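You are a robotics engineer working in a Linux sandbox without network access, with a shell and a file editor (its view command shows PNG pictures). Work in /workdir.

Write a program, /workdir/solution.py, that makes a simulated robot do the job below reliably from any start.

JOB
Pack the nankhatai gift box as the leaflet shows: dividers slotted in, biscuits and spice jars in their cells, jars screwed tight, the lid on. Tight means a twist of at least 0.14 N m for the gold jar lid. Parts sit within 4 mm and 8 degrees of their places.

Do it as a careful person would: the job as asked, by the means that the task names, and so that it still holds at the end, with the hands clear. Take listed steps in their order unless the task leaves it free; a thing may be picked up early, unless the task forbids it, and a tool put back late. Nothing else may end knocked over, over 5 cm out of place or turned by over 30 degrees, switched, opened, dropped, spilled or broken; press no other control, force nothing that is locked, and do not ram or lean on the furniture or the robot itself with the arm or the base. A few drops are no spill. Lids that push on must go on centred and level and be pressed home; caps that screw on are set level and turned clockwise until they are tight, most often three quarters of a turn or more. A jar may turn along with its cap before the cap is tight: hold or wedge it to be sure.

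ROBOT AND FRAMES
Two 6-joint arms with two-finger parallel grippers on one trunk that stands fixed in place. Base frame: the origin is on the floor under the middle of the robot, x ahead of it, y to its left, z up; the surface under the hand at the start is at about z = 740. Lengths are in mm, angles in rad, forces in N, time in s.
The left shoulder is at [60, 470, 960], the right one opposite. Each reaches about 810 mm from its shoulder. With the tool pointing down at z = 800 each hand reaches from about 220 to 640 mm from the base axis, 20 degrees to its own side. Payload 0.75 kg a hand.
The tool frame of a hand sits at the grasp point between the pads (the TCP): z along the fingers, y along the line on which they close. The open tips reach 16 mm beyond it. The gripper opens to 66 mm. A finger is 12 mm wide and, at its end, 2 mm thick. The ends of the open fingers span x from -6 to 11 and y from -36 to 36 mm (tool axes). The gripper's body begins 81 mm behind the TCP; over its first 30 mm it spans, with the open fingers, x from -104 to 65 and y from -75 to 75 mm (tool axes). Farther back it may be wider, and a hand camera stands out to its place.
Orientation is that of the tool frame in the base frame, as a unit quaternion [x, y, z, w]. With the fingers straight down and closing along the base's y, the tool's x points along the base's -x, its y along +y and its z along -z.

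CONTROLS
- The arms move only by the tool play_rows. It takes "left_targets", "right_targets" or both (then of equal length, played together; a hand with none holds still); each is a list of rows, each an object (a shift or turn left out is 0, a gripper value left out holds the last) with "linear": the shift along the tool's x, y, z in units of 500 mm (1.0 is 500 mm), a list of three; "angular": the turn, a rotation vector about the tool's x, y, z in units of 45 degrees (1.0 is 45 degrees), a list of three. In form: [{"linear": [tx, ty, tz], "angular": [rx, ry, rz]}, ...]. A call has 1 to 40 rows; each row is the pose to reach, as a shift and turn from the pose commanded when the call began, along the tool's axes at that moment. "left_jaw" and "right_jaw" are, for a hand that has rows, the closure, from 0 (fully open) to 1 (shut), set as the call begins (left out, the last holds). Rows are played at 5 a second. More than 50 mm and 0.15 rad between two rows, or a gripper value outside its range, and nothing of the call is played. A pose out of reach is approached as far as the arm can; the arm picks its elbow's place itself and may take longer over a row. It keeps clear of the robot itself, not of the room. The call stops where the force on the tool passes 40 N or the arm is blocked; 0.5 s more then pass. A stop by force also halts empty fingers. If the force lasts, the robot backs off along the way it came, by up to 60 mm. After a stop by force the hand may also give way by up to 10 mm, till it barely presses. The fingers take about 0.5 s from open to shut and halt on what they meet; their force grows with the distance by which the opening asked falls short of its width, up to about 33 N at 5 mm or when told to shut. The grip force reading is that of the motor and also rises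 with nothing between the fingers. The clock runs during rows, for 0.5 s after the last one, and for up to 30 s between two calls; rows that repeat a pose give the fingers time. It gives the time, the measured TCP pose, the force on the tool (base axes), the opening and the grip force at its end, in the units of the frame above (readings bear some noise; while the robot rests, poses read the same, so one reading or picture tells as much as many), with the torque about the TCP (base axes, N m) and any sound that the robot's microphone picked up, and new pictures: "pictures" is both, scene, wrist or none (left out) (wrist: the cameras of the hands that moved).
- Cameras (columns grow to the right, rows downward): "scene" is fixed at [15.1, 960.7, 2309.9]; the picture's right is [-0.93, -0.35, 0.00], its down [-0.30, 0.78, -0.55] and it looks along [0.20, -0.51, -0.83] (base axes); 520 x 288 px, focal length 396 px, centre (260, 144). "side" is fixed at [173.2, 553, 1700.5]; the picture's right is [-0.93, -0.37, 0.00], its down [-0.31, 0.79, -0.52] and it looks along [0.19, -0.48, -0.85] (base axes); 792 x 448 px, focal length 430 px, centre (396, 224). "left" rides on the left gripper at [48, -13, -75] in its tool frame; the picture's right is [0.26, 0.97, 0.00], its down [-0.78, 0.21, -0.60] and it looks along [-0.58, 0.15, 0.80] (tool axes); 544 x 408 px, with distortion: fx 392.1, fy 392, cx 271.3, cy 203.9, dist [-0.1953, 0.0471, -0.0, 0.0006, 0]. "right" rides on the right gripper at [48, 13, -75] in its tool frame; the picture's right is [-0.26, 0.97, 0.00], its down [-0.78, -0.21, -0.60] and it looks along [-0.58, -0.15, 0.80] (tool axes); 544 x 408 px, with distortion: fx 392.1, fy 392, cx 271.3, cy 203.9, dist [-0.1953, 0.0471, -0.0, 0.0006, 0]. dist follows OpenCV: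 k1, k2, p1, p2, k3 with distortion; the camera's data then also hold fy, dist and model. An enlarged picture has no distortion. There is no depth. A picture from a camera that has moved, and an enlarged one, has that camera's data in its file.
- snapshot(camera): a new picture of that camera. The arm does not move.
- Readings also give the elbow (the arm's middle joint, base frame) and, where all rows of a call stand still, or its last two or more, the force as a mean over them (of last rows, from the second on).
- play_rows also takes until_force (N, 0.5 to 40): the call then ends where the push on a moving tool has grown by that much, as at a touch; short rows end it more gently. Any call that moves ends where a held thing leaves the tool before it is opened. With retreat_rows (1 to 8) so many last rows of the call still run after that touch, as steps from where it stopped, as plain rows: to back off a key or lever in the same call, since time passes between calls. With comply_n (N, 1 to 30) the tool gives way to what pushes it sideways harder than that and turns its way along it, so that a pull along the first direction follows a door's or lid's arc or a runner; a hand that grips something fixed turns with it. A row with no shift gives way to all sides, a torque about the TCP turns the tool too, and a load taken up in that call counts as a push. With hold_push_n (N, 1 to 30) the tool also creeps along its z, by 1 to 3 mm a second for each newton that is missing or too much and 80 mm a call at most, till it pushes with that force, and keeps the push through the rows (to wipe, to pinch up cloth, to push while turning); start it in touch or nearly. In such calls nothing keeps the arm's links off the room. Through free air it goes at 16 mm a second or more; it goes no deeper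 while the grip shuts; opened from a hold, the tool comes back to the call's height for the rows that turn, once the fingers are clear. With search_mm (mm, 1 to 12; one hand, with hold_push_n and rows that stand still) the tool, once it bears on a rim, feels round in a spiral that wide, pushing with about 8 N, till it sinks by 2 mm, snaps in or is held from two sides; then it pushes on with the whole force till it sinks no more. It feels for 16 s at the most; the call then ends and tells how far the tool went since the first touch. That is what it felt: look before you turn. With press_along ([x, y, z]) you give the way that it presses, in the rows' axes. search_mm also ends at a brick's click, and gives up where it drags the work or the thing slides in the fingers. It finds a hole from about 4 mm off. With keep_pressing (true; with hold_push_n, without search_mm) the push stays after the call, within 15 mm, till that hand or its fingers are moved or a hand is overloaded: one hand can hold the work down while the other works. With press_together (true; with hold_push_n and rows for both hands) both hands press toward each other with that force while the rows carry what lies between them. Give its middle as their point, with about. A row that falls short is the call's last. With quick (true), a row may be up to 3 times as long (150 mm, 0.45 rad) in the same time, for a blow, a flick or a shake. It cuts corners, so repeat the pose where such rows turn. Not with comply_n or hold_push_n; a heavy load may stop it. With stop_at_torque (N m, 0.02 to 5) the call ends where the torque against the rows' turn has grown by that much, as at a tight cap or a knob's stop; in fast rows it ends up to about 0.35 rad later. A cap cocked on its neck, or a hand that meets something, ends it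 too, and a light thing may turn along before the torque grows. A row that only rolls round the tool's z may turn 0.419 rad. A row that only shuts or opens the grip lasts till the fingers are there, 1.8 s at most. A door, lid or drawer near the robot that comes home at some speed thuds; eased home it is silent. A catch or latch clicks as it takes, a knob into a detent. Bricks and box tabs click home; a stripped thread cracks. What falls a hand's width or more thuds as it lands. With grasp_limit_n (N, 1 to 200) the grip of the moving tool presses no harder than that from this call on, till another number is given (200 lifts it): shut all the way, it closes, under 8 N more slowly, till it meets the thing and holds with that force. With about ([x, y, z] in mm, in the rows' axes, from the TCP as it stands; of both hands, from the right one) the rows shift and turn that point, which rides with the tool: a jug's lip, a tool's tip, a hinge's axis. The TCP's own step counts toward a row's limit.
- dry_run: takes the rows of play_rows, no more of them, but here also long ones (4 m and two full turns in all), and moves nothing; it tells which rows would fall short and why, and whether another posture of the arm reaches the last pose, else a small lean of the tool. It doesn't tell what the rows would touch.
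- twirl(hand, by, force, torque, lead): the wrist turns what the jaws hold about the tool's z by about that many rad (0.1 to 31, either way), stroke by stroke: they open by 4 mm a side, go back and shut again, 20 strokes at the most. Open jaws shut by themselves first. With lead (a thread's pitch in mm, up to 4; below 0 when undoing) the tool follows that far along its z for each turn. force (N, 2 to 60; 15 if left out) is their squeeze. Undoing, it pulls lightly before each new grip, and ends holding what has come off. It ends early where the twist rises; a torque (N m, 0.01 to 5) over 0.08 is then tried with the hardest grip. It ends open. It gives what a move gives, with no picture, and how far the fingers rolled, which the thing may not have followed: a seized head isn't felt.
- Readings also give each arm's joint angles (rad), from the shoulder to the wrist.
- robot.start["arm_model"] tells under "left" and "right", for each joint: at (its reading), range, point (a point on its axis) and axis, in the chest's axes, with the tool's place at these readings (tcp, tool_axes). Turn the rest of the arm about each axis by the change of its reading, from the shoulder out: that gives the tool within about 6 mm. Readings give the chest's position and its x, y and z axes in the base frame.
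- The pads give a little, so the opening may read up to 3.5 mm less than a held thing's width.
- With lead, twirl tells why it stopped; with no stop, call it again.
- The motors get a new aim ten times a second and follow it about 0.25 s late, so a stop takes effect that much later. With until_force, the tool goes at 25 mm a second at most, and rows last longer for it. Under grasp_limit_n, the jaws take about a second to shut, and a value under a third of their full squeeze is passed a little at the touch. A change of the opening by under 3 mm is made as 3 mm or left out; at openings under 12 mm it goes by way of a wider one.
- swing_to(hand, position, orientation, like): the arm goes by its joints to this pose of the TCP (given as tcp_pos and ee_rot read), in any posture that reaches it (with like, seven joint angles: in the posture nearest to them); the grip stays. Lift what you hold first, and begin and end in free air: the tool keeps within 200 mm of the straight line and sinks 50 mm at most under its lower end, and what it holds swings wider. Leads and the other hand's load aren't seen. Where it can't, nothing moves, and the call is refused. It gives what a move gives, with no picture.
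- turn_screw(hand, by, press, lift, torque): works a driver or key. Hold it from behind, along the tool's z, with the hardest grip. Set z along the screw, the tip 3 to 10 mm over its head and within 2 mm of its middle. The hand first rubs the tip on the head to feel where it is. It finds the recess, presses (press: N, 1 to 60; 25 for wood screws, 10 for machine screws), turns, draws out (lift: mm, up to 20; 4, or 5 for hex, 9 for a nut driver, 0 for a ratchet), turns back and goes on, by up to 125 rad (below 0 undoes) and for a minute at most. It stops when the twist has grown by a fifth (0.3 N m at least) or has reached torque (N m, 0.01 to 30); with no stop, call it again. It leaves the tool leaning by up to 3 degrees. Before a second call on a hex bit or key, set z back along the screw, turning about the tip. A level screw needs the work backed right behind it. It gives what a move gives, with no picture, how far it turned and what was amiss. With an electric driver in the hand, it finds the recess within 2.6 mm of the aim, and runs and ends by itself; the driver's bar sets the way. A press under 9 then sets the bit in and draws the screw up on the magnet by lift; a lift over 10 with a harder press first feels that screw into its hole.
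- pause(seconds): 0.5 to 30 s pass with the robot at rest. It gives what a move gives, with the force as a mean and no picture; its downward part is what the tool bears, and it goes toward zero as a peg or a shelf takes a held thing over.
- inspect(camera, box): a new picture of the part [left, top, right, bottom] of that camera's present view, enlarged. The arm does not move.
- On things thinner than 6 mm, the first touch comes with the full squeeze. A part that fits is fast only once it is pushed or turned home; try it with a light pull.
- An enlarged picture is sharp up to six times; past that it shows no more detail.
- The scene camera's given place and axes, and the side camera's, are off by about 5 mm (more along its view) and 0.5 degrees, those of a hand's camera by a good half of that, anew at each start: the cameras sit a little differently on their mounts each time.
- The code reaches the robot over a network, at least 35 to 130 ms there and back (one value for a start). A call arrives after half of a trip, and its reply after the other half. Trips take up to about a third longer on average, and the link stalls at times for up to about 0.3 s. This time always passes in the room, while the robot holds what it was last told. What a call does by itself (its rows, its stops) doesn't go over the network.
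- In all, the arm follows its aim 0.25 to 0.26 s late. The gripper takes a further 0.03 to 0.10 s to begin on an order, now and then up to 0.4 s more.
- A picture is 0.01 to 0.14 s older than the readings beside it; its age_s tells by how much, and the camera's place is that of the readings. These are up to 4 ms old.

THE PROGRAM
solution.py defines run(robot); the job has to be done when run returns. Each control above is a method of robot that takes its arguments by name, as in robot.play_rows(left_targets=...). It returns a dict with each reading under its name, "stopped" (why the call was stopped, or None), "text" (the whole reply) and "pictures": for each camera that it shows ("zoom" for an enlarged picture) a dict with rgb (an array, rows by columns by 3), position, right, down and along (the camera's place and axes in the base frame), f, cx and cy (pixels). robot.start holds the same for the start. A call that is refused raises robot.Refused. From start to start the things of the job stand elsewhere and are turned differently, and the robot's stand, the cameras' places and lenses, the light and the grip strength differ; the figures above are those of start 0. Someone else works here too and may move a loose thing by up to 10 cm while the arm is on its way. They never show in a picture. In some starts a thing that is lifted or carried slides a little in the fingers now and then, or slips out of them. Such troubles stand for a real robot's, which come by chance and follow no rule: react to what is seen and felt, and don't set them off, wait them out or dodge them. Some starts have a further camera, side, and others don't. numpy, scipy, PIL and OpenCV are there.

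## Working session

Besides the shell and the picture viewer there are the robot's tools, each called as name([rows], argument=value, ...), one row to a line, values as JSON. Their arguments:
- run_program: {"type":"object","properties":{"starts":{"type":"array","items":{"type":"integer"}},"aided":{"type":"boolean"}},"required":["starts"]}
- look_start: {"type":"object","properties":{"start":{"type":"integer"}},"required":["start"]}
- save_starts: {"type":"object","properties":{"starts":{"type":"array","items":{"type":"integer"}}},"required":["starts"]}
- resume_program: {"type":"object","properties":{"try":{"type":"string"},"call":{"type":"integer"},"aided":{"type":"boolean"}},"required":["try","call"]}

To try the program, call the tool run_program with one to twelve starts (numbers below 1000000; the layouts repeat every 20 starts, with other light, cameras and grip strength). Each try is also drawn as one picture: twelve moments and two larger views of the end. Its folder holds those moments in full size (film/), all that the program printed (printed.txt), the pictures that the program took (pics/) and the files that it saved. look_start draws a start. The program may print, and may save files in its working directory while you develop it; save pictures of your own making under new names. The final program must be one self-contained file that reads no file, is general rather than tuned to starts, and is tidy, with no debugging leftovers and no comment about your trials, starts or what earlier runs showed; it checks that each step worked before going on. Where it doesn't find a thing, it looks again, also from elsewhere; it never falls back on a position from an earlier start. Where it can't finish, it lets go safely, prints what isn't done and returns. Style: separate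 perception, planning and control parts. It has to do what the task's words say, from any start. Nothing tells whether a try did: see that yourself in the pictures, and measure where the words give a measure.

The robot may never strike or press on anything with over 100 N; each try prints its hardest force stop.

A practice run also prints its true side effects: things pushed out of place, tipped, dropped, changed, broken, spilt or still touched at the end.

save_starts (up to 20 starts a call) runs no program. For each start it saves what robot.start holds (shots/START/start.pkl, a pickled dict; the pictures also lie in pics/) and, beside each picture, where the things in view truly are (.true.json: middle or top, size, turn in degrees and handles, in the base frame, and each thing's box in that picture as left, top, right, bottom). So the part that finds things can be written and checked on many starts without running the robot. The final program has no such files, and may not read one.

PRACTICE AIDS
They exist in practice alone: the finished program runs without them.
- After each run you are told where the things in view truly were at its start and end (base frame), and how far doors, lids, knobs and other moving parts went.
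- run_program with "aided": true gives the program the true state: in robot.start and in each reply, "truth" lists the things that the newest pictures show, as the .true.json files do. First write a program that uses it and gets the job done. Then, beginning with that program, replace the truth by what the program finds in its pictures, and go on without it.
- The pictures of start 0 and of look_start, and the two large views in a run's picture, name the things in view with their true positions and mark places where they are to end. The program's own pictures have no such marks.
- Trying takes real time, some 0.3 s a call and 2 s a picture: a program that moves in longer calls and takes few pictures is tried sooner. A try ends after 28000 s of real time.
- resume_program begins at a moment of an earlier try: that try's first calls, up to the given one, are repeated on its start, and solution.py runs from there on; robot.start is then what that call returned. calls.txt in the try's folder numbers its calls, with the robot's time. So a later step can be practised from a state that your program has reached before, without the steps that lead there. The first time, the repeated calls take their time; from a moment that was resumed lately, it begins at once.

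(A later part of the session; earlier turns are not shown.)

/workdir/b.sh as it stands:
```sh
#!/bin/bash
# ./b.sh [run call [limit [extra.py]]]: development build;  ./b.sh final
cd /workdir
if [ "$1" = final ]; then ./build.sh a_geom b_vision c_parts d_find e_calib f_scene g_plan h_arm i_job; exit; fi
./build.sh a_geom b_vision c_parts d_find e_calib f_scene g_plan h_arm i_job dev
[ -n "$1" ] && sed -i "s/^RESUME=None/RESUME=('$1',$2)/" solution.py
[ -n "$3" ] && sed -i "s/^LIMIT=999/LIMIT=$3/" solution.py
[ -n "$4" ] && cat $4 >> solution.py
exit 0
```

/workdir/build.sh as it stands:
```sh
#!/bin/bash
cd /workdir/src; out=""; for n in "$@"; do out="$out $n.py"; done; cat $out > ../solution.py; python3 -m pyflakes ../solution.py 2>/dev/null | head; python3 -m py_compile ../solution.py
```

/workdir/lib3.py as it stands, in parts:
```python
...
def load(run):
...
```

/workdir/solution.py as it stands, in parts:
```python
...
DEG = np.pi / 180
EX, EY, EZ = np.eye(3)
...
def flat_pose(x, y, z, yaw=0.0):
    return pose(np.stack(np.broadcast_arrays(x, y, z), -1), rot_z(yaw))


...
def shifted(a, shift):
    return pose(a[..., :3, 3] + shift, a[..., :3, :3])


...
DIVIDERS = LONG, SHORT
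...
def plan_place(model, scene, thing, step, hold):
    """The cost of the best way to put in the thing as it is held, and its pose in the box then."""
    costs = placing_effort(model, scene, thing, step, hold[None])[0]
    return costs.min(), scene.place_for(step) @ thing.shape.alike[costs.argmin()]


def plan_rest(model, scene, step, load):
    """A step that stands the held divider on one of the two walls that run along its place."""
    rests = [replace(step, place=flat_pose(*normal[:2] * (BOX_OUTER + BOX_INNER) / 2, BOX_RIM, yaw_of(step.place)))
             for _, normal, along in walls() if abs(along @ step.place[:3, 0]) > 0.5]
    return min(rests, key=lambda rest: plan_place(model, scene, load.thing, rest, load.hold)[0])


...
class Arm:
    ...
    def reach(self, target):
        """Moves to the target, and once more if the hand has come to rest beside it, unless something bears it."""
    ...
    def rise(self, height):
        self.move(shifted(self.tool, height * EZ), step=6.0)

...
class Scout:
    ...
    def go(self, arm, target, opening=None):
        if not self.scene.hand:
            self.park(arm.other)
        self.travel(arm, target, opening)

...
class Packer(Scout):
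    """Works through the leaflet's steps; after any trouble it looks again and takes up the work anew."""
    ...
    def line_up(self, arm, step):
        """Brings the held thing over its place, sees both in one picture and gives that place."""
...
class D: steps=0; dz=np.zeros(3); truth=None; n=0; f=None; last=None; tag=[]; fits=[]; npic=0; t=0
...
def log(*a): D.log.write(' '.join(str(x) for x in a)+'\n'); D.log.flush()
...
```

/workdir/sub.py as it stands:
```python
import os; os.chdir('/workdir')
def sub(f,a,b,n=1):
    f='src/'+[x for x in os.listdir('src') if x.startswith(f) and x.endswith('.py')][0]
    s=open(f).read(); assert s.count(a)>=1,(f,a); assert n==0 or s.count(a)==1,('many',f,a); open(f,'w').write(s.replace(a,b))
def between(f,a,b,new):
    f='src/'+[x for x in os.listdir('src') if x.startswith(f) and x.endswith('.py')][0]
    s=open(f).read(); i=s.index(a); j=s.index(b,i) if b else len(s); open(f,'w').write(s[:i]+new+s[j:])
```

```bash
cd /workdir && grep -n "lined up" -B 60 runs/065_start441/dev.txt | sed 's/^\([0-9]*\)-  */\1 /' | cut -c1-190 | tail -62
```

```text
28 p43 box 32/32 w0.33 [-0.4 0.4 -0.0 -0.0 0.0 -0.0] 
29 move c91 [-0.6 0.2 -2.0 0.3 0.2 0.0] e1.07 tilt 0 gap 20.0
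30 shut c92 7.7 [0.2 -0.1 -0.5 -0.1 -0.1 0.0]
31 move c96 [-0.4 -1.0 -4.4 -0.4 0.0 -0.2] e1.77 tilt 0 gap 17.6
32 p44 box 276/281 w0.96 [0.2 0.6 0.3 -0.0 0.1 -0.4] 
33 locate left long divider [487.6 183.2 746.5]
34 p45 resting 103/109 [-0.6 0.8 1.0 0.0 -0.0 -0.4] z 747.6
35 p46 refit long divider 104/109 [0.1 -0.0 0.8 -0.0 0.2 -0.1] 
36 move c104 [0.0 -0.7 -0.2 0.0 0.0 0.1] e1.35 tilt 0 gap 20.2
37 move c105 [0.2 -0.7 0.1 -0.1 -0.2 -0.2] e1.36 tilt 0 gap 20.2
38 shut c106 1.7 [-0.2 0.1 -0.4 0.1 0.1 0.2]
39 move c107 [-0.7 0.9 -4.2 0.3 0.4 -0.1] e1.35 tilt 0 gap 1.7
40 p47 held 15/20 15/20 15/20 15/20 [-0.0 0.3 -0.0 0.0 0.0 0.1] 
41 p47 box 65/65 w0.00 [0.6 -0.1 0.3 0.0 -0.0 0.0] BAD
42 p48 box 275/281 w0.96 [0.3 -0.6 0.3 -0.1 0.0 0.0] 
43 p49 held 15/20 15/20 15/20 15/20 [-0.0 0.0 -0.0 -0.0 0.0 0.0] 
44 p49 box 62/62 w0.74 [0.2 -0.5 -0.1 0.0 0.0 0.1] 
45 INJECT [ 4.5 -0.1  0.5]
46 move c116 [1.2 1.0 -1.6 0.3 0.1 0.0] e1.04 tilt 0 gap 1.7
47 move c117 [1.5 1.0 -1.9 0.2 0.0 0.0] e1.04 tilt 0 gap 1.7
48 move c118 [-0.2 0.1 -1.7 0.2 -0.0 0.0] e1.04 tilt 0 gap 1.7
49 move c119 [-1.1 0.4 5.5 0.3 -0.0 0.0] e1.04 tilt 0 gap 1.7
50 move c120 [-0.4 -0.6 11.8 -0.0 -0.2 0.2] e1.04 tilt 0 gap 1.7
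51 press 8 [-0.4 -0.8 11.7 -0.2 -0.0 0.2] [1.6, -3.6, 11.9]
52 wiggle [-0.8 -0.4 3.6 -0.2 -0.1 0.1]
53 press 8 [-1.1 0.1 11.9 -0.2 -0.1 0.1] [-0.3, 0.7, 12.0]
54 wiggle (4, -4) [-1.7 -0.7 4.3 -0.3 0.0 -0.5]
55 press 8 [-1.9 -0.6 11.9 0.0 0.2 -0.4] [-1.7, 4.7, 10.8]
56 press 8 [-2.0 -0.5 11.8 0.0 0.2 -0.4] [4.6, -9.0, 13.0]
57 wiggle (6, -6) [0.3 1.1 4.6 -0.2 -0.1 0.2]
58 press 8 [-0.0 1.2 12.1 -0.1 -0.1 0.3] [-1.4, 2.8, 9.3]
59 press 8 [-0.1 1.2 12.0 0.0 0.0 0.3] [2.0, -3.5, 11.5]
60 lower 12.0 [-0.1 1.2 12.0 0.0 0.0 0.3] hold [12.4  0.4 24.7]
61 TRUTH [('gift box', [327.0, -50.0, 753.0], -100.0, 0), ('long divider', [301.0, -38.0, 767.0], -100.0, 7)]
62-*** The long divider has caught on something.
63 p50 held 14/20 14/22 14/21 14/21 [-0.0 0.3 -0.1 0.0 0.0 0.1] 
64 p50 box 12/19 w0.00 [-1.4 0.2 -0.0 0.0 0.0 0.8] BAD
65 p51 box 273/280 w0.94 [-2.1 0.2 0.1 -0.1 0.1 1.0] 
66-SLIDE right [323.3 -50.4] -100 -> [340. -50.] -100 4
67 p52 box 269/277 w0.94 [0.8 0.2 0.6 -0.0 -0.0 -0.1] 
68 p53 box 63/66 w0.86 [-0.2 0.3 -0.2 -0.0 0.1 0.1] 
69 move c143 [-1.5 -1.6 -2.0 -0.6 0.4 -0.1] e1.14 tilt 0 gap 18.8
70 shut c144 7.7 [0.4 1.3 -0.2 0.4 0.1 0.1]
71 move c148 [0.9 0.5 -1.5 0.3 0.0 0.0] e1.07 tilt 1 gap 17.6
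72 p54 box 282/299 w0.89 [-1.1 -0.7 0.3 -0.1 0.0 -0.4] 
73 p55 held 13/20 15/21 15/21 15/21 [-0.0 0.1 -0.0 0.0 0.0 0.1] 
74 p55 box 15/22 w0.51 [-0.3 -0.7 0.0 0.0 -0.0 -0.1] BAD
75 p56 box 270/282 w0.92 [-0.5 0.3 0.4 -0.1 0.0 -0.1] 
76 p57 held 13/20 15/21 15/21 15/21 [0.0 -0.0 -0.0 0.0 0.0 0.0] 
77 p57 box 11/19 w0.00 [0.2 -0.0 0.0 -0.0 -0.0 -0.1] BAD
78 p58 box 280/288 w0.95 [0.4 -0.1 0.3 -0.1 0.0 -0.1] 
79 p59 held 14/20 10/17 14/20 14/20 [0.0 -0.1 -0.0 0.0 0.0 0.0] 
80 p59 box 11/18 w0.00 [-0.1 0.0 0.1 -0.0 -0.0 -0.1] BAD
81 p60 box 274/281 w0.94 [-0.7 -0.1 0.3 -0.1 0.1 0.1] 
82 p61 held 14/20 15/21 15/21 15/21 [0.0 -0.0 -0.0 0.0 0.0 0.0] 
83 p61 box 12/19 w0.28 [0.5 -0.7 -0.0 0.0 0.0 -0.1] BAD
84 p62 box 273/280 w0.96 [0.5 -0.1 0.4 -0.1 0.0 -0.0] 
85 p63 held 14/20 12/17 12/17 14/20 [0.0 -0.0 -0.0 0.0 0.0 0.0] 
86 p63 box 12/19 w0.00 [0.3 -0.1 -0.1 0.0 0.0 -0.0] BAD
87 p64 box 274/283 w0.94 [0.2 0.6 0.4 -0.1 0.0 0.0] 
88:*** Trouble: the long divider can't be lined up.
```

```bash
cd /workdir && diff <(cat src_061/i_job.py) src/i_job.py; diff src_061/g_plan.py src/g_plan.py; cat src/dev.py | head -130
```

```text
347,348c347,348
<         for attempt in range(6):
<             place = self.line_up(arm, step)
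---
>         for attempt, aim in enumerate(grip.aims):
>             place = self.line_up(arm, step) @ pose((*aim, 0))
355a356,357
>             elif thing.shape in DIVIDERS:
>                 self.level(arm, step)
400a403,404
>                 if grip.circles:
>                     break
410a415,419
>                 for radius in grip.circles:
>                     if height() > grip.slack:
>                         arm.wiggle(tool_at(height() - 4), (radius, -radius))
>                         arm.press(tool_at(0), grip.press)
>                         arm.press(tool_at(0), grip.press)
413a423,438
> 
>     def level(self, arm, step):
>         """A divider that has caught by one end has swung in the fingers. Pressed on a wall, it is level again."""
>         load = arm.load
>         arm.rise(16)
>         place = self.line_up(arm, plan_rest(arm.model, self.scene, step, load))
>         arm.reach(shifted(place, 18 * EZ) @ load.hold)
>         arm.move(place @ load.hold, step=4, touch=True)
>         with suppress(Blocked):
>             for _ in range(2):
>                 arm.press(place @ load.hold, load.grip.press)
>         at = load.thing.pose
>         standing = flat_pose(*at[:2, 3], min(at[2, 3], place[2, 3]), yaw_of(at))
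>         load.hold = pinched(inverse(standing) @ arm.tool, load.hold)
>         arm.relax()
>         arm.rise(24)
20a21,22
>     circles: tuple = ()         # the radii in which it is rubbed about while an end of it lies on the box's rim
>     aims: tuple = ((0, 0),) * 6     # how far beside its place it is aimed, try after try
27c29,32
< DIVIDER_GRIP = Grip(9, 2.5, 20, 14, 200, press=8, slack=6.5, offsets=(0, -15, 15, -41, 41, -73, 73), lifts=(0, 4),
---
> DIVIDER_GRIP = Grip(9, 2.5, 20, 14, 200, press=8, slack=3.5, doubt=1, circles=(4, 6),
>                     aims=((0, 0), (0, 0), (2.5, 0), (-2.5, 0), (0, 1.3), (0, -1.3),
>                           (2.5, 1.3), (-2.5, -1.3), (2.5, -1.3), (-2.5, 1.3)),
>                     offsets=(0, -15, 15, -41, 41, -73, 73), lifts=(0, 4),
282a288,294
> 
> 
> def plan_rest(model, scene, step, load):
>     """A step that stands the held divider on one of the two walls that run along its place."""
>     rests = [replace(step, place=flat_pose(*normal[:2] * (BOX_OUTER + BOX_INNER) / 2, BOX_RIM, yaw_of(step.place)))
>              for _, normal, along in walls() if abs(along @ step.place[:3, 0]) > 0.5]
>     return min(rests, key=lambda rest: plan_place(model, scene, load.thing, rest, load.hold)[0])


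# ---- development aids
import pickle, time, os, sys, builtins, functools
np.set_printoptions(precision=1,suppress=True,linewidth=200)
def fmt(d): return '['+' '.join('%.1f'%v for v in np.r_[d[:3],d[3:]/DEG])+']'
class D: steps=0; dz=np.zeros(3); truth=None; n=0; f=None; last=None; tag=[]; fits=[]; npic=0; t=0
_print=print
def log(*a): D.log.write(' '.join(str(x) for x in a)+'\n'); D.log.flush()
def print(*a): _print(*a); log('***',*a)
class Log:
    def __init__(s,robot): s._r=robot; s.start=robot.start; s.Refused=robot.Refused
    def __getattr__(s,n):
        def f(**kw):
            r=getattr(s._r,n)(**kw); D.n+=1; D.t=r.get('t',D.t)
            if 't' in r: D.last=r
            if 'truth' in r: D.truth=r['truth']
            extra=[l for l in r['text'].split('\n') if not l.startswith(('left_','right_','t:','chest','pictures','truth','taken','left joints','right joints'))]
            extra=[l for l in extra if not l.startswith('stops so far')]
            if r['stopped'] or extra: log('   !!',D.n,r['stopped'],extra)
            return r
        return f
def _named():
    g={k:v for k,v in globals().items() if isinstance(v,(Kind,Shape,Grip,type)) and getattr(v,'__module__',None)==Kind.__module__}
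    g.update({'STEP%d'%i:s for i,s in enumerate(STEPS)}); g.update({'FALLEN%d'%i:s for i,s in enumerate(sum(FALLEN.values(),[]))}); g.update({'FGRIP%d'%i:GRIPS[s] for i,s in enumerate(sum(FALLEN.values(),[]))}); return g
def dumps(o):
    import io; names={id(v):k for k,v in _named().items()}; f=io.BytesIO()
    p=type('P',(pickle.Pickler,),{'persistent_id':lambda s,o:'robot' if isinstance(o,Log) else names.get(id(o))})(f); p.dump(o); return f.getvalue()
def loads(b,robot=None):
    import io; g=_named(); g['robot']=robot
    return type('U',(pickle.Unpickler,),{'persistent_load':lambda s,p:g[p]})(io.BytesIO(b)).load()
def wrap(owner,name,after=None,before=None):
    raw=owner[name] if isinstance(owner,dict) else owner.__dict__[name]; static=isinstance(raw,staticmethod); fn=raw.__func__ if static else raw
    def w(*a,**k):
        D.tag.append(name)
        try:
            b=before(*a,**k) if before else None
            r=fn(*a,**k)
        finally: D.tag.pop()
        if after: after(r,b,*a,**k)
        return r
    if isinstance(owner,dict): owner[name]=w
    else: setattr(owner,name,staticmethod(w) if static else w)
G=globals()
def _pic(p,_,arm):
    D.npic+=1; q=dict(rgb=cv2.imencode('.jpg',p.rgb.astype(np.uint8),[1,97,cv2.IMWRITE_JPEG_SAMPLING_FACTOR,cv2.IMWRITE_JPEG_SAMPLING_FACTOR_444])[1].tobytes(),f=p.focal[0],fy=p.focal[1],cx=p.centre[0]+.5,cy=p.centre[1]+.5,dist=p.dist)
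    pickle.dump((D.npic,'/'.join(D.tag),arm.side,q,p.camera,arm.cast.copy(),arm.tool,arm.gap,dumps((D.packer.scene,arm.load))),D.f); D.f.flush()
    if D.truth: pickle.dump((D.npic,D.truth),D.tf); D.tf.flush()
D.all=[]
def _fit(r,*a,**k): D.all.append(r); D.fit=r
def fs(): return '%d/%d'%(D.fit.matched,D.fit.seen)
def install():
    Packer.PATIENCE=10
    work=Packer.work
    def _work(s):
        try: work(s)
        except Exception:
            import traceback; D.steps>LIMIT or print(traceback.format_exc()); raise
    Packer.work=_work
    wrap(Arm,'picture',_pic); wrap(G,'fit_outline',_fit)
    for n in ('look_closely','find_box','measure','check_box','grasp','lift','nudge','put','line_up','survey','follow_traces','recover','tighten','hand_over','approach'): wrap(Scout if n in Scout.__dict__ else Packer,n)
    wrap(G,'fit_box',lambda r,*a: setattr(D,'fit',r or D.fit))
    wrap(Scout,'sight_box',lambda r,_,s,arm,c,v: log('  p%d sight'%D.npic,arm.side,fs(),r is not None,'cost %.0f'%c.cost))
    wrap(G,'search_box',lambda r,*a: log('  p%d search_box'%D.npic,r and ('%d/%d'%(r.matched,r.seen),r.pose[:3,3],round(yaw_of(r.pose)/DEG))))
    wrap(G,'fit_resting',lambda r,_,ps,shape,spot,*a: 'take_stock' in D.tag or log('  p%d resting%s %d/%d'%(D.npic,'*'*shape.is_fallen,r.matched,r.seen),fmt(difference(r.pose@pose(shape.middle*EZ),spot)),'z %.1f'%r.pose[2,3]))
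    wrap(Scene,'take_stock',lambda r,b,s,*p: log('  p%d stock'%D.npic,[(t.kind.name[:6]+'*'*t.shape.is_fallen,*t.pose[:3,3].round().astype(int).tolist(),round(tilt_of(t.pose)/DEG)) for t in s.things if t not in b],'missing',[k.name for k in KINDS if s.missing(k)]),lambda s,*p:list(s.things))
    wrap(Scene,'refit_box',lambda r,b,s,*a,**k: log('  p%d box'%D.npic,fs(),'w%.2f'%D.fit.weakest,fmt(difference(D.fit.pose,b)),'' if r else 'BAD'),lambda s,*a,**k:s.box)
    def _refit(r,b,s,t,*a):
        f='%d/%d'%(r.matched,r.seen); bad='' if t.shape.is_clear(r) else 'BAD'
        if t.packed:
            at=inverse(s.box)@(r.pose if bad else t.pose); d=min((difference(at,p) for p in s.place_for(t.packed)@t.shape.alike),key=lambda d:norm(d[3:]))
            log('    p%d in box'%D.npic,t.kind.name,f,fmt(d),'moved',(r.pose-b)[:2,3],bad,'' if s.is_in_place(t) else 'OFF')
        else: log('  p%d refit'%D.npic,t.kind.name,f,fmt(difference(r.pose if bad else t.pose,b)),bad)
    wrap(Scene,'refit',_refit,lambda s,t,*a:t.pose)
    wrap(G,'refit_hold',lambda r,_,p,tool,shape,hold: log('  p%d held'%D.npic,*['%d/%d'%(f.matched,f.seen) for f in D.all],fmt(difference(inverse(r),inverse(hold))),'BAD' if r is hold else ''),lambda *a: D.all.clear())
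    wrap(Arm,'move',lambda r,_,arm,T,*a,**k: set(D.tag)&{'lower','grasp','lift','nudge','tighten','slide_box','hand_over'} and log('     move c%d'%D.n,fmt(difference(arm.tool,T)),'e%.2f'%arm.joints[2],'tilt %.0f'%(tilt_of(T)/DEG),'gap',arm.gap))
    def _press(r,b,arm,T,f,roll=0):
        if roll: D.dz=(arm.tool-T)[:3,3]; D.gap=arm.gap
        else: log('     press',f,fmt(difference(arm.tool,T)),D.last[arm.side+'_ft_force'])
    wrap(Arm,'press',_press)
    def _follow(r,b,arm,path,touch=False,**k): D.ff.append((arm.side,'/'.join(D.tag),touch,arm.load and arm.load.thing.kind.name,b,np.array(path[-3:]),D.cmd,D.drag,arm.joints.copy()))
    def _play(r,b,arm,*a,**k): D.cmd,D.drag=arm.command.copy(),arm.drag.copy()
    D.ff=[]; wrap(Arm,'play',_play); wrap(Arm,'follow',_follow,lambda arm,*a,**k:(arm.joints.copy(),arm.command.copy(),arm.drag.copy()))
    wrap(Arm,'wiggle',lambda r,b,arm,T,*a: log('     wiggle',*a,fmt(difference(arm.tool,T))))
    wrap(Arm,'shut',lambda r,b,arm,g: log('     shut c%d'%D.n,arm.gap,fmt(difference(arm.tool,b))),lambda arm,g:arm.tool)
    wrap(Arm,'twist',lambda r,_,arm: D.fits.append('%.0f'%(r*100)))
    def _stroke(r,b,s,arm,axis): log('     stroke',r,D.dz,'q%.2f'%arm.joints[5],'gap',arm.gap,':',' '.join(D.fits)); D.fits.clear()
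    wrap(Packer,'stroke',_stroke)
    def _lower(r,_,arm,place):
        log('  lower %.1f'%r,fmt(difference(arm.tool@inverse(arm.load.hold),place)),'hold',arm.load.hold[:3,3])
        if r>3.5 and arm.load.thing.shape in DIVIDERS and D.truth:
            arm.robot.snapshot(camera=arm.side); log('    TRUTH',[(x['name'],x['centre'],x['yaw'],x['tilt']) for x in D.truth if x['name']=='gift box' or 'divider' in x['name'] and norm(np.subtract(x['centre'],place[:3,3]))<70])
    wrap(Packer,'lower',_lower)
    def _level(r,b,s,arm,step):
        if D.truth: arm.robot.snapshot(camera=arm.side)
        t=[x for x in D.truth or [] if 'divider' in x['name'] and x['centre'][2]>775]
        log('  LEVELLED',fmt(difference(arm.load.hold,b)),[(np.subtract(x['centre'],apply(arm.load.thing.pose,10.5*EZ)),x['tilt']) for x in t])
    wrap(Packer,'level',_level,lambda s,arm,step:arm.load.hold)
    wrap(Packer,'slide_box',None,lambda s,arm,sl: log('SLIDE',arm.side,sl.path[0][:2,3],round(yaw_of(sl.path[0])/DEG),'->',sl.path[-1][:2,3],round(yaw_of(sl.path[-1])/DEG),len(sl.path)))
    def _do(s,step):
        D.steps=getattr(D,'steps',0)+1
        if D.steps>LIMIT: raise RuntimeError('limit')
        pickle.dump((D.n,D.npic,dumps(s)),D.ck); D.ck.flush(); log('STEP',STEPS.index(step),step.name,'call',D.n,'t %.0f'%D.t,'real %.0f'%(time.time()-D.t0))
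    wrap(Packer,'do',None,_do)
    wrap(Scout,'locate',None,lambda s,arm,t: log('  locate',arm.side,t.kind.name,t.pose[:3,3]))
    wrap(G,'best_fit',lambda r,_,ps,o,g,*a: 'approach' in D.tag and log('  p%d offered %d/%d'%(D.npic,r.matched,r.seen),fmt(difference(r.pose,g[0]))))
    wrap(G,'plan_handover',lambda r,_,g,t,sc,l: log('  HANDOVER',r and (r[0][:3,3],'z',(r[0][:3,2]*100).round(),'q',g.joints(r[0]),'taker',t.joints(r[0]@inverse(l.hold)@l.thing.shape.standing@r[1]))))
    def _init(r,_,s,robot):
        D.packer=s
        if RESUME:
            f=open('/workdir/runs/%s/ck.pkl'%RESUME[0],'rb')
            while D.n!=RESUME[1]: D.n,D.npic,b=pickle.load(f)
            s.__dict__.update(loads(b,robot).__dict__); s.scene.__dict__.setdefault('upset',set()); s.scene.__dict__.setdefault('hand',[]); s.explore=lambda:None; del s.__dict__['explore']; Scout.explore=lambda s:None
    wrap(Scout,'__init__',_init)
LIMIT=999
RESUME=None
_run=run
def run(robot):
    D.f=open('pics.pkl','wb'); D.ck=open('ck.pkl','wb'); D.tf=open('truth.pkl','wb'); D.log=open('dev.txt','w'); D.t0=time.time(); install()
    if RESUME:
        st=pickle.load(open('/workdir/shots/0/start.pkl','rb')); robot.start.setdefault('arm_model',st['arm_model']); robot.start['pictures']=st['pictures']
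    try: _run(Log(robot))
    finally: pickle.dump(D.ff,open('ff.pkl','wb'))
    log('END calls',D.n,'pics',D.npic,'t %.0f'%D.t,'real %.0f'%(time.time()-D.t0))
```

```bash
cd /workdir && grep -n "isn't in its place" -B 24 -A 6 runs/065_start439/dev.txt | sed 's/^\([0-9]*\)-  */\1 /' | cut -c1-170; echo ------; grep -n "isn't in its place" -B 22 -A 4 runs/065_start413/dev.txt | sed 's/^\([0-9]*\)-  */\1 /' | cut -c1-170; grep -n "^BOX_\|^GROOVE" src/c_parts.py
```

```text
111 locate left long divider [528.3 296.7 746.8]
112 p67 resting 106/111 [-0.3 -0.1 1.4 -0.1 -0.0 -0.0] z 748.2
113 p68 refit long divider 94/111 [-0.6 0.0 0.9 -0.2 -0.5 0.0] 
114 move c217 [0.6 0.1 1.3 -0.2 -0.1 -0.1] e1.41 tilt 1 gap 19.4
115 move c218 [0.0 1.0 -0.5 0.1 -0.1 -0.1] e1.41 tilt 1 gap 19.4
116 shut c219 1.4 [-0.1 -0.0 -0.5 -0.0 0.0 0.1]
117 move c220 [-1.2 0.7 -3.8 0.2 0.5 0.2] e1.41 tilt 1 gap 1.4
118 p69 held 14/19 14/19 14/19 14/19 [-0.0 0.0 0.0 -0.0 -0.0 -0.0] 
119 p69 box 101/101 w0.86 [-0.3 0.7 0.1 -0.0 -0.0 0.0] 
120 INJECT [1.2 0.9 0.5]
121 move c223 [1.5 0.7 0.4 -0.1 -0.2 -0.1] e1.13 tilt 0 gap 1.4
122 move c224 [0.4 2.6 -2.7 0.5 0.2 0.3] e1.13 tilt 0 gap 1.4
123 move c225 [1.0 -1.2 0.4 -0.2 0.1 0.1] e1.12 tilt 0 gap 1.4
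124 move c226 [-0.7 -2.1 6.4 -0.3 -0.4 0.0] e1.13 tilt 0 gap 1.4
125 move c227 [0.2 -3.2 17.1 -0.7 -0.8 0.0] e1.14 tilt 0 gap 1.4
126 press 8 [-2.2 3.1 3.4 0.9 0.4 -0.0] [1.6, -2.2, 3.0]
127 press 8 [-1.9 3.2 1.0 0.8 0.3 -0.0] [0.0, 0.1, 17.4]
128 lower 1.0 [-2.0 3.5 1.0 0.8 0.3 -0.0] hold [-1.  0. 24.]
129 p70 box 403/514 w0.61 [-2.9 3.7 -0.0 -0.1 -0.0 0.7] 
130 p70 in box long divider 78/105 [-4.8 -1.6 3.6 -0.0 1.2 0.4] moved [1.9 0. ]  OFF
131 p71 box 351/400 w0.77 [0.3 -0.0 0.2 -0.2 -0.2 -0.1] 
132 p71 in box long divider 90/103 [-4.1 -1.9 3.4 0.0 0.4 0.4] moved [-0.3 -0.8]  OFF
133 p72 box 343/406 w0.70 [-0.6 -0.3 0.4 -0.1 -0.0 0.1] 
134 p72 in box long divider 82/93 [-3.0 -1.8 3.0 0.0 0.9 0.7] moved [ 0.1 -1.1]  OFF
135:*** The long divider isn't in its place.
136-STEP 0 long divider in its place call 238 t 514 real 1007
137 locate left long divider [385.6  47.4 749.3]
138 p73 resting 92/93 [1.5 -2.0 -1.6 -0.0 -0.0 -0.6] z 747.7
139 p74 box 113/125 w0.87 [0.5 0.0 -0.1 0.1 -0.0 0.0] 
140 p74 refit long divider 108/111 [-0.1 -0.0 0.2 0.0 -0.5 -0.0] 
141 move c243 [-0.3 0.9 0.8 0.3 0.2 -0.3] e1.16 tilt 0 gap 13.7
------
91 move c157 [-0.5 -1.4 -2.0 -0.1 -0.1 0.0] e1.05 tilt 6 gap 20.3
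92 move c158 [-0.6 -0.7 0.8 0.1 0.0 -0.4] e1.05 tilt 6 gap 20.3
93 shut c159 1.6 [0.3 0.3 -0.1 -0.2 -0.1 0.1]
94 move c160 [-1.6 1.0 -5.0 0.1 0.6 0.0] e1.04 tilt 6 gap 1.6
95 p57 held 18/23 19/24 19/24 19/24 [0.0 -0.4 0.1 -0.0 -0.0 -0.0] 
96 p57 box 267/328 w0.75 [-0.2 -0.4 0.3 -0.0 0.1 -0.0] 
97 INJECT [-0.4 -0.7 -0.8]
98 move c163 [1.0 0.5 1.0 -0.3 -0.2 0.5] e0.92 tilt 6 gap 1.2
99 move c164 [-0.4 1.5 -2.2 0.3 0.2 -0.3] e0.92 tilt 6 gap 1.2
100 move c165 [-0.2 -1.0 0.5 -0.2 -0.0 0.1] e0.91 tilt 6 gap 1.2
101 move c166 [-0.6 -1.8 3.5 -0.1 -0.1 0.1] e0.91 tilt 6 gap 1.2
102 move c167 [0.1 -2.8 12.4 -0.4 -0.3 -0.0] e0.91 tilt 6 gap 1.2
103 press 8 [-0.1 -2.5 12.4 -0.2 -0.1 0.0] [3.9, -3.6, 15.6]
104 wiggle [0.4 -2.3 2.7 0.0 0.1 0.1]
105 press 8 [-3.8 3.0 2.1 0.8 1.3 0.4] [5.4, -6.3, 11.0]
106 lower 2.1 [-4.3 3.4 2.1 0.8 1.3 0.4] hold [-1.3 -0.4 26.5]
107 p58 box 500/621 w0.71 [-3.2 4.3 -0.2 -0.0 0.1 -0.8] 
108 p58 in box short divider 52/69 [-1.3 -4.5 4.3 -0.6 0.0 -0.1] moved [-0.  -2.4]  OFF
109 p59 box 398/506 w0.75 [-0.5 -0.6 -0.1 -0.2 0.2 0.0] 
110 p59 in box short divider 65/93 [-1.7 -4.3 2.7 -0.8 0.1 -0.4] moved [0.2 0.4]  OFF
111 p60 box 400/512 w0.71 [0.1 0.3 0.1 -0.2 0.2 -0.0] 
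112 p60 in box short divider 80/94 [-1.7 -4.7 2.7 -0.8 0.1 -0.4] moved [-0.5  0.1]  OFF
113:*** The short divider isn't in its place.
114-*** Giving up: limit.
115-*** Not done: short divider in its place; saffron jar in its place; pistachio jar in its place; clove jar in its place; lid on the saffron jar; lid on the pistachio j
116-END calls 180 pics 60 t 375 real 684
8:BOX_FOOT = np.array([106.0, 98.5])      # half sizes; x is the box's long way
9:BOX_OUTER = np.array([100.5, 93.0])
10:BOX_INNER = np.array([92.5, 85.0])
11:BOX_FLOOR, BOX_RIM = 6.3, 27.0
12:GROOVE_AT = np.array([31.25, 28.75])
13:GROOVE_HALF = 1.65
405:BOX_LID = Kind("box lid", LID, Colour([(1.1, -0.1, -1.2)], (0.5, 0.3, 0.8)))
```

```bash
cd /workdir && cat > e16.py <<'EOF'
from sub import *
sub('i_','''        load = arm.load
        arm.rise(16)
        place = self.line_up(arm, plan_rest(arm.model, self.scene, step, load))
        arm.reach(shifted(place, 18 * EZ) @ load.hold)
''','''        load = arm.load
        self.line_up(arm, step)
        cost, rest = plan_rest(arm.model, self.scene, step, load)
        if not np.isfinite(cost):
            return
        place = self.scene.box @ rest
        arm.rise(16)
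        self.go(arm, shifted(place, 32 * EZ) @ load.hold)
        arm.reach(shifted(place, 18 * EZ) @ load.hold)
''')
sub('g_','''    """A step that stands the held divider on one of the two walls that run along its place."""''',
'''    """The cost of standing the held divider on one of the walls that run along its place, and its pose then."""''')
sub('g_','''    return min(rests, key=lambda rest: plan_place(model, scene, load.thing, rest, load.hold)[0])''',
'''    return min((plan_place(model, scene, load.thing, rest, load.hold) for rest in rests), key=lambda plan: plan[0])''')
EOF
python3 e16.py && cat > inject.py <<'EOF'
_line0=Packer.line_up; _rng=np.random.default_rng(os.getpid()); _errs={}
def _line1(s,arm,step):
    place=_line0(s,arm,step); t=arm.load.thing
    if t.shape in DIVIDERS and 'level' not in D.tag:
        e=_errs.setdefault(D.steps,_rng.uniform(-1,1,3)*[4.5,2.2,1.0])
        log('  INJECT',e)
        place=place@flat_pose(e[0],e[1],0,e[2]*DEG)
    return place
Packer.line_up=_line1
EOF
./b.sh && sed -i 's/^LIMIT=999/LIMIT=4/' solution.py && cat inject.py >> solution.py && python3 -c "import solution"
```

```text
(no output)
```

run_program(starts=[441,439,408,412,420,414], aided=true)

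```text
start 441: the program ran to its end; ended at 503 s after 274 calls; force stops 0; side effects: none; picture: runs/066_start441/film.png
truly, at the start (base frame, mm): gift box middle [498.0, -83.0, 753.0], turned -93.0 degrees; long divider middle [490.0, 185.0, 758.0], turned -94.0 degrees; long divider middle [530.0, 182.0, 758.0], turned -94.0 degrees; short divider middle [570.0, 180.0, 758.0], turned -94.0 degrees; short divider middle [610.0, 177.0, 758.0], turned -94.0 degrees; square saffron jar middle [443.0, 233.0, 770.0], turned -1.0 degrees; square pistachio jar middle [371.0, 91.0, 770.0], turned 80.0 degrees; square clove jar middle [333.0, 306.0, 770.0], turned -135.0 degrees; cardamom biscuit case middle [335.0, -536.0, 756.0], turned -153.0 degrees; rose biscuit case middle [300.0, -246.0, 764.0], turned -34.0 degrees; cocoa biscuit case middle [317.0, -437.0, 764.0], turned -90.0 degrees; cocoa biscuit case middle [387.0, -273.0, 764.0], turned -90.0 degrees; rose biscuit case middle [494.0, -531.0, 756.0], turned -166.0 degrees; cardamom biscuit case middle [317.0, -355.0, 764.0], turned -90.0 degrees; gift box lid middle [532.0, -355.0, 786.0], turned -90.0 degrees; gold jar lid middle [558.0, 393.0, 746.0], turned -176.0 degrees
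truly, at the end (base frame, mm): gift box middle [331.0, -47.0, 753.0], turned -100.0 degrees; long divider middle [303.0, -42.0, 756.0], turned -100.0 degrees; long divider middle [360.0, -52.0, 756.0], turned -100.0 degrees; short divider middle [336.0, -16.0, 756.0], turned -10.0 degrees; short divider middle [326.0, -78.0, 756.0], turned -10.0 degrees; square saffron jar middle [440.0, 234.0, 770.0], turned 0.0 degrees; square pistachio jar middle [369.0, 91.0, 770.0], turned 80.0 degrees; square clove jar middle [329.0, 306.0, 770.0], turned -135.0 degrees; cardamom biscuit case middle [335.0, -536.0, 756.0], turned -153.0 degrees; rose biscuit case middle [300.0, -246.0, 764.0], turned -34.0 degrees; cocoa biscuit case middle [317.0, -437.0, 764.0], turned -90.0 degrees; cocoa biscuit case middle [387.0, -273.0, 764.0], turned -90.0 degrees; rose biscuit case middle [494.0, -531.0, 756.0], turned -166.0 degrees; cardamom biscuit case middle [317.0, -355.0, 764.0], turned -90.0 degrees; gift box lid middle [532.0, -355.0, 786.0], turned -90.0 degrees; gold jar lid middle [558.0, 393.0, 746.0], turned -176.0 degrees
The short divider has caught on something.
The short divider has caught on something.
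Giving up: limit.
Not done: saffron jar in its place; pistachio jar in its place; clove jar in its place; lid on the saffron jar; lid on the pistachio jar; lid on the clove jar; saffron jar screwed tight; pistachio jar screwed tight; clove jar screwed tight; cocoa biscuit in its place; rose biscuit in its place; cardamom biscuit in its place; cardamom biscuit in its place; rose biscuit in its place; cocoa biscuit in its place; box lid in its place.

start 439: the program ran to its end; ended at 1095 s after 612 calls; force stops 0; side effects: none; picture: runs/066_start439/film.png
truly, at the start (base frame, mm): gift box middle [477.0, 35.0, 753.0], turned -94.0 degrees; long divider middle [480.0, 300.0, 758.0], turned -90.0 degrees; long divider middle [520.0, 300.0, 758.0], turned -90.0 degrees; short divider middle [560.0, 300.0, 758.0], turned -90.0 degrees; short divider middle [600.0, 300.0, 758.0], turned -90.0 degrees; square saffron jar middle [403.0, 379.0, 770.0], turned 81.0 degrees; square pistachio jar middle [424.0, 197.0, 770.0], turned 44.0 degrees; square clove jar middle [316.0, 438.0, 766.0], turned 176.0 degrees; cardamom biscuit case middle [386.0, -239.0, 764.0], turned -89.0 degrees; rose biscuit case middle [315.0, -158.0, 764.0], turned -89.0 degrees; cocoa biscuit case middle [441.0, -404.0, 756.0], turned 106.0 degrees; cocoa biscuit case middle [385.0, -157.0, 764.0], turned -89.0 degrees; rose biscuit case middle [347.0, -373.0, 762.0], turned 112.0 degrees; cardamom biscuit case middle [313.0, -260.0, 764.0], turned -59.0 degrees; gift box lid middle [531.0, -236.0, 786.0], turned -89.0 degrees; gold jar lid middle [399.0, 454.0, 746.0], turned -109.0 degrees
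truly, at the end (base frame, mm): gift box middle [364.0, 19.0, 753.0], turned -85.0 degrees; long divider middle [336.0, 17.0, 756.0], turned -85.0 degrees; long divider middle [393.0, 22.0, 756.0], turned 95.0 degrees; short divider middle [361.0, 50.0, 756.0], turned 5.0 degrees; short divider middle [602.0, 300.0, 758.0], turned -90.0 degrees; square saffron jar middle [404.0, 379.0, 770.0], turned 81.0 degrees; square pistachio jar middle [425.0, 197.0, 770.0], turned 44.0 degrees; square clove jar middle [316.0, 439.0, 766.0], turned 177.0 degrees; cardamom biscuit case middle [386.0, -239.0, 764.0], turned -89.0 degrees; rose biscuit case middle [315.0, -158.0, 764.0], turned -89.0 degrees; cocoa biscuit case middle [441.0, -404.0, 756.0], turned 106.0 degrees; cocoa biscuit case middle [385.0, -157.0, 764.0], turned -89.0 degrees; rose biscuit case middle [347.0, -373.0, 762.0], turned 112.0 degrees; cardamom biscuit case middle [313.0, -260.0, 764.0], turned -59.0 degrees; gift box lid middle [531.0, -236.0, 786.0], turned -89.0 degrees; gold jar lid middle [399.0, 454.0, 746.0], turned -109.0 degrees
The long divider has caught on something.
The long divider isn't in its place.
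The long divider has caught on something.
The long divider has caught on something.
The long divider has caught on something.
The long divider has caught on something.
The long divider has caught on something.
The long divider has caught on something.
The long divider has caught on something.
The long divider has caught on something.
The short divider has caught on something.
The short divider has caught on something.
The short divider has caught on something.
Giving up: limit.
Not done: short divider in its place; saffron jar in its place; pistachio jar in its place; clove jar in its place; lid on the saffron jar; lid on the pistachio jar; lid on the clove jar; saffron jar screwed tight; pistachio jar screwed tight; clove jar screwed tight; cocoa biscuit in its place; rose biscuit in its place; cardamom biscuit in its place; cardamom biscuit in its place; rose biscuit in its place; cocoa biscuit in its place; box lid in its place.

start 408: the program ran to its end; ended at 830 s after 458 calls; force stops 0; side effects: none; picture: runs/066_start408/film.png
truly, at the start (base frame, mm): gift box middle [433.0, 73.0, 753.0], turned -159.0 degrees; long divider middle [480.0, 350.0, 758.0], turned -90.0 degrees; long divider middle [520.0, 350.0, 758.0], turned -90.0 degrees; short divider middle [560.0, 350.0, 758.0], turned -90.0 degrees; short divider middle [600.0, 350.0, 758.0], turned -90.0 degrees; square saffron jar middle [396.0, 354.0, 770.0], turned 147.0 degrees; square pistachio jar middle [410.0, 270.0, 770.0], turned -90.0 degrees; square clove jar middle [316.0, 346.0, 770.0], turned 108.0 degrees; cardamom biscuit case middle [387.0, -205.0, 764.0], turned -90.0 degrees; rose biscuit case middle [317.0, -123.0, 764.0], turned -90.0 degrees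; cocoa biscuit case middle [294.0, -298.0, 764.0], turned -25.0 degrees; cocoa biscuit case middle [387.0, -123.0, 764.0], turned -90.0 degrees; rose biscuit case middle [445.0, -374.0, 756.0], turned 40.0 degrees; cardamom biscuit case middle [317.0, -205.0, 764.0], turned -90.0 degrees; gift box lid middle [532.0, -205.0, 786.0], turned -90.0 degrees; gold jar lid middle [386.0, 499.0, 746.0], turned -70.0 degrees
truly, at the end (base frame, mm): gift box middle [418.0, 71.0, 753.0], turned -162.0 degrees; long divider middle [409.0, 98.0, 756.0], turned 18.0 degrees; long divider middle [427.0, 43.0, 756.0], turned 18.0 degrees; short divider middle [389.0, 60.0, 756.0], turned -72.0 degrees; short divider middle [447.0, 81.0, 756.0], turned -72.0 degrees; square saffron jar middle [391.0, 354.0, 770.0], turned 147.0 degrees; square pistachio jar middle [405.0, 271.0, 770.0], turned -90.0 degrees; square clove jar middle [311.0, 346.0, 770.0], turned 108.0 degrees; cardamom biscuit case middle [387.0, -205.0, 764.0], turned -90.0 degrees; rose biscuit case middle [317.0, -123.0, 764.0], turned -90.0 degrees; cocoa biscuit case middle [294.0, -298.0, 764.0], turned -25.0 degrees; cocoa biscuit case middle [387.0, -123.0, 764.0], turned -90.0 degrees; rose biscuit case middle [445.0, -374.0, 756.0], turned 40.0 degrees; cardamom biscuit case middle [317.0, -205.0, 764.0], turned -90.0 degrees; gift box lid middle [532.0, -205.0, 786.0], turned -90.0 degrees; gold jar lid middle [386.0, 499.0, 746.0], turned -70.0 degrees
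The long divider has caught on something.
The long divider has caught on something.
The long divider has caught on something.
The long divider has caught on something.
The long divider has caught on something.
The long divider has caught on something.
The long divider has caught on something.
The long divider has caught on something.
Giving up: limit.
Not done: saffron jar in its place; pistachio jar in its place; clove jar in its place; lid on the saffron jar; lid on the pistachio jar; lid on the clove jar; saffron jar screwed tight; pistachio jar screwed tight; clove jar screwed tight; cocoa biscuit in its place; rose biscuit in its place; cardamom biscuit in its place; cardamom biscuit in its place; rose biscuit in its place; cocoa biscuit in its place; box lid in its place.

start 412: the program ran to its end; ended at 521 s after 266 calls; force stops 0; side effects: none; picture: runs/066_start412/film.png
truly, at the start (base frame, mm): gift box middle [466.0, 42.0, 753.0], turned -86.0 degrees; long divider middle [480.0, 300.0, 758.0], turned -90.0 degrees; long divider middle [520.0, 300.0, 758.0], turned -90.0 degrees; short divider middle [560.0, 300.0, 758.0], turned -90.0 degrees; short divider middle [600.0, 300.0, 758.0], turned -90.0 degrees; square saffron jar middle [367.0, 318.0, 770.0], turned -8.0 degrees; square pistachio jar middle [418.0, 238.0, 770.0], turned -96.0 degrees; square clove jar middle [435.0, 398.0, 770.0], turned -96.0 degrees; cardamom biscuit case middle [387.0, -255.0, 764.0], turned -90.0 degrees; rose biscuit case middle [317.0, -173.0, 764.0], turned -90.0 degrees; cocoa biscuit case middle [385.0, -349.0, 764.0], turned -120.0 degrees; cocoa biscuit case middle [431.0, -136.0, 764.0], turned -128.0 degrees; rose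 biscuit case middle [317.0, -439.0, 756.0], turned -71.0 degrees; cardamom biscuit case middle [317.0, -255.0, 764.0], turned -90.0 degrees; gift box lid middle [554.0, -335.0, 785.0], turned -76.0 degrees; gold jar lid middle [311.0, 450.0, 746.0], turned 91.0 degrees
truly, at the end (base frame, mm): gift box middle [359.0, 60.0, 753.0], turned -90.0 degrees; long divider middle [330.0, 61.0, 756.0], turned -90.0 degrees; long divider middle [388.0, 61.0, 756.0], turned -90.0 degrees; short divider middle [359.0, 92.0, 756.0], turned 0.0 degrees; short divider middle [359.0, 29.0, 756.0], turned 180.0 degrees; square saffron jar middle [366.0, 318.0, 770.0], turned -8.0 degrees; square pistachio jar middle [417.0, 238.0, 770.0], turned -96.0 degrees; square clove jar middle [434.0, 398.0, 770.0], turned -96.0 degrees; cardamom biscuit case middle [387.0, -255.0, 764.0], turned -90.0 degrees; rose biscuit case middle [317.0, -173.0, 764.0], turned -90.0 degrees; cocoa biscuit case middle [385.0, -349.0, 764.0], turned -120.0 degrees; cocoa biscuit case middle [431.0, -136.0, 764.0], turned -128.0 degrees; rose biscuit case middle [317.0, -439.0, 756.0], turned -71.0 degrees; cardamom biscuit case middle [317.0, -255.0, 764.0], turned -90.0 degrees; gift box lid middle [554.0, -335.0, 785.0], turned -76.0 degrees; gold jar lid middle [311.0, 450.0, 746.0], turned 91.0 degrees
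The long divider has caught on something.
The long divider has caught on something.
Giving up: limit.
Not done: saffron jar in its place; pistachio jar in its place; clove jar in its place; lid on the saffron jar; lid on the pistachio jar; lid on the clove jar; saffron jar screwed tight; pistachio jar screwed tight; clove jar screwed tight; cocoa biscuit in its place; rose biscuit in its place; cardamom biscuit in its place; cardamom biscuit in its place; rose biscuit in its place; cocoa biscuit in its place; box lid in its place.

start 420: the program ran to its end; ended at 974 s after 558 calls; force stops 0; side effects: none; picture: runs/066_start420/film.png
truly, at the start (base frame, mm): gift box middle [434.0, 25.0, 753.0], turned -77.0 degrees; long divider middle [480.0, 300.0, 758.0], turned -90.0 degrees; long divider middle [520.0, 300.0, 758.0], turned -90.0 degrees; short divider middle [560.0, 300.0, 758.0], turned -90.0 degrees; short divider middle [600.0, 300.0, 758.0], turned -90.0 degrees; square saffron jar middle [415.0, 373.0, 770.0], turned -23.0 degrees; square pistachio jar middle [429.0, 249.0, 770.0], turned -77.0 degrees; square clove jar middle [517.0, 474.0, 762.0], turned 68.0 degrees; cardamom biscuit case middle [315.0, -338.0, 764.0], turned 177.0 degrees; rose biscuit case middle [288.0, -155.0, 764.0], turned -90.0 degrees; cocoa biscuit case middle [376.0, -438.0, 756.0], turned -170.0 degrees; cocoa biscuit case middle [360.0, -158.0, 764.0], turned 47.0 degrees; rose biscuit case middle [387.0, -337.0, 764.0], turned -90.0 degrees; cardamom biscuit case middle [317.0, -255.0, 764.0], turned -90.0 degrees; gift box lid middle [532.0, -255.0, 786.0], turned -90.0 degrees; gold jar lid middle [328.0, 417.0, 754.0], turned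 -39.0 degrees
truly, at the end (base frame, mm): gift box middle [445.0, 21.0, 753.0], turned -79.0 degrees; long divider middle [392.0, 10.0, 756.0], turned -97.0 degrees; long divider middle [473.0, 26.0, 756.0], turned -79.0 degrees; short divider middle [426.0, 65.0, 777.0], turned 12.0 degrees; short divider middle [598.0, 300.0, 758.0], turned -90.0 degrees; square saffron jar middle [413.0, 373.0, 770.0], turned -23.0 degrees; square pistachio jar middle [428.0, 249.0, 770.0], turned -77.0 degrees; square clove jar middle [517.0, 474.0, 762.0], turned 68.0 degrees; cardamom biscuit case middle [315.0, -338.0, 764.0], turned 177.0 degrees; rose biscuit case middle [288.0, -155.0, 764.0], turned -90.0 degrees; cocoa biscuit case middle [376.0, -438.0, 756.0], turned -170.0 degrees; cocoa biscuit case middle [360.0, -158.0, 764.0], turned 47.0 degrees; rose biscuit case middle [387.0, -337.0, 764.0], turned -90.0 degrees; cardamom biscuit case middle [317.0, -255.0, 764.0], turned -90.0 degrees; gift box lid middle [532.0, -255.0, 786.0], turned -90.0 degrees; gold jar lid middle [326.0, 417.0, 754.0], turned -39.0 degrees
The short divider has caught on something.
The short divider has caught on something.
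The short divider isn't in its place.
The short divider has caught on something.
The short divider has caught on something.
The short divider has caught on something.
The short divider has caught on something.
The short divider has caught on something.
The short divider has caught on something.
The short divider has caught on something.
The short divider has caught on something.
The short divider has caught on something.
The short divider has caught on something.
Trouble: the short divider won't go in.
Giving up: limit.
Not done: short divider in its place; short divider in its place; saffron jar in its place; pistachio jar in its place; clove jar in its place; lid on the saffron jar; lid on the pistachio jar; lid on the clove jar; saffron jar screwed tight; pistachio jar screwed tight; clove jar screwed tight; cocoa biscuit in its place; rose biscuit in its place; cardamom biscuit in its place; cardamom biscuit in its place; rose biscuit in its place; cocoa biscuit in its place; box lid in its place.

start 414: the program ran to its end; ended at 592 s after 299 calls; force stops 0; side effects: none; picture: runs/066_start414/film.png
truly, at the start (base frame, mm): gift box middle [454.0, -60.0, 753.0], turned -178.0 degrees; long divider middle [476.0, 240.0, 758.0], turned -91.0 degrees; long divider middle [516.0, 239.0, 758.0], turned -91.0 degrees; short divider middle [556.0, 238.0, 758.0], turned -91.0 degrees; short divider middle [596.0, 237.0, 758.0], turned -91.0 degrees; square saffron jar middle [296.0, 401.0, 762.0], turned 34.0 degrees; square pistachio jar middle [421.0, 144.0, 770.0], turned 137.0 degrees; square clove jar middle [457.0, 402.0, 762.0], turned 85.0 degrees; cardamom biscuit case middle [467.0, -456.0, 756.0], turned -6.0 degrees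; rose biscuit case middle [306.0, -230.0, 764.0], turned -40.0 degrees; cocoa biscuit case middle [385.0, -419.0, 764.0], turned -100.0 degrees; cocoa biscuit case middle [393.0, -247.0, 764.0], turned -97.0 degrees; rose biscuit case middle [310.0, -482.0, 756.0], turned -148.0 degrees; cardamom biscuit case middle [317.0, -305.0, 764.0], turned -90.0 degrees; gift box lid middle [532.0, -305.0, 786.0], turned -90.0 degrees; gold jar lid middle [382.0, 343.0, 754.0], turned 20.0 degrees
truly, at the end (base frame, mm): gift box middle [334.0, 10.0, 753.0], turned 175.0 degrees; long divider middle [336.0, 39.0, 756.0], turned -4.0 degrees; long divider middle [331.0, -18.0, 756.0], turned -4.0 degrees; short divider middle [303.0, 13.0, 756.0], turned -94.0 degrees; short divider middle [364.0, 8.0, 756.0], turned -95.0 degrees; square saffron jar middle [296.0, 401.0, 762.0], turned 34.0 degrees; square pistachio jar middle [417.0, 146.0, 770.0], turned 137.0 degrees; square clove jar middle [457.0, 402.0, 762.0], turned 85.0 degrees; cardamom biscuit case middle [467.0, -456.0, 756.0], turned -6.0 degrees; rose biscuit case middle [306.0, -230.0, 764.0], turned -40.0 degrees; cocoa biscuit case middle [385.0, -419.0, 764.0], turned -100.0 degrees; cocoa biscuit case middle [393.0, -247.0, 764.0], turned -97.0 degrees; rose biscuit case middle [310.0, -482.0, 756.0], turned -148.0 degrees; cardamom biscuit case middle [317.0, -305.0, 764.0], turned -90.0 degrees; gift box lid middle [532.0, -305.0, 786.0], turned -90.0 degrees; gold jar lid middle [376.0, 344.0, 754.0], turned 20.0 degrees
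The long divider has caught on something.
The short divider has caught on something.
The short divider has caught on something.
The short divider isn't in its place.
Giving up: limit.
Not done: short divider in its place; saffron jar in its place; pistachio jar in its place; clove jar in its place; lid on the saffron jar; lid on the pistachio jar; lid on the clove jar; saffron jar screwed tight; pistachio jar screwed tight; clove jar screwed tight; cocoa biscuit in its place; rose biscuit in its place; cardamom biscuit in its place; cardamom biscuit in its place; rose biscuit in its place; cocoa biscuit in its place; box lid in its place.
```

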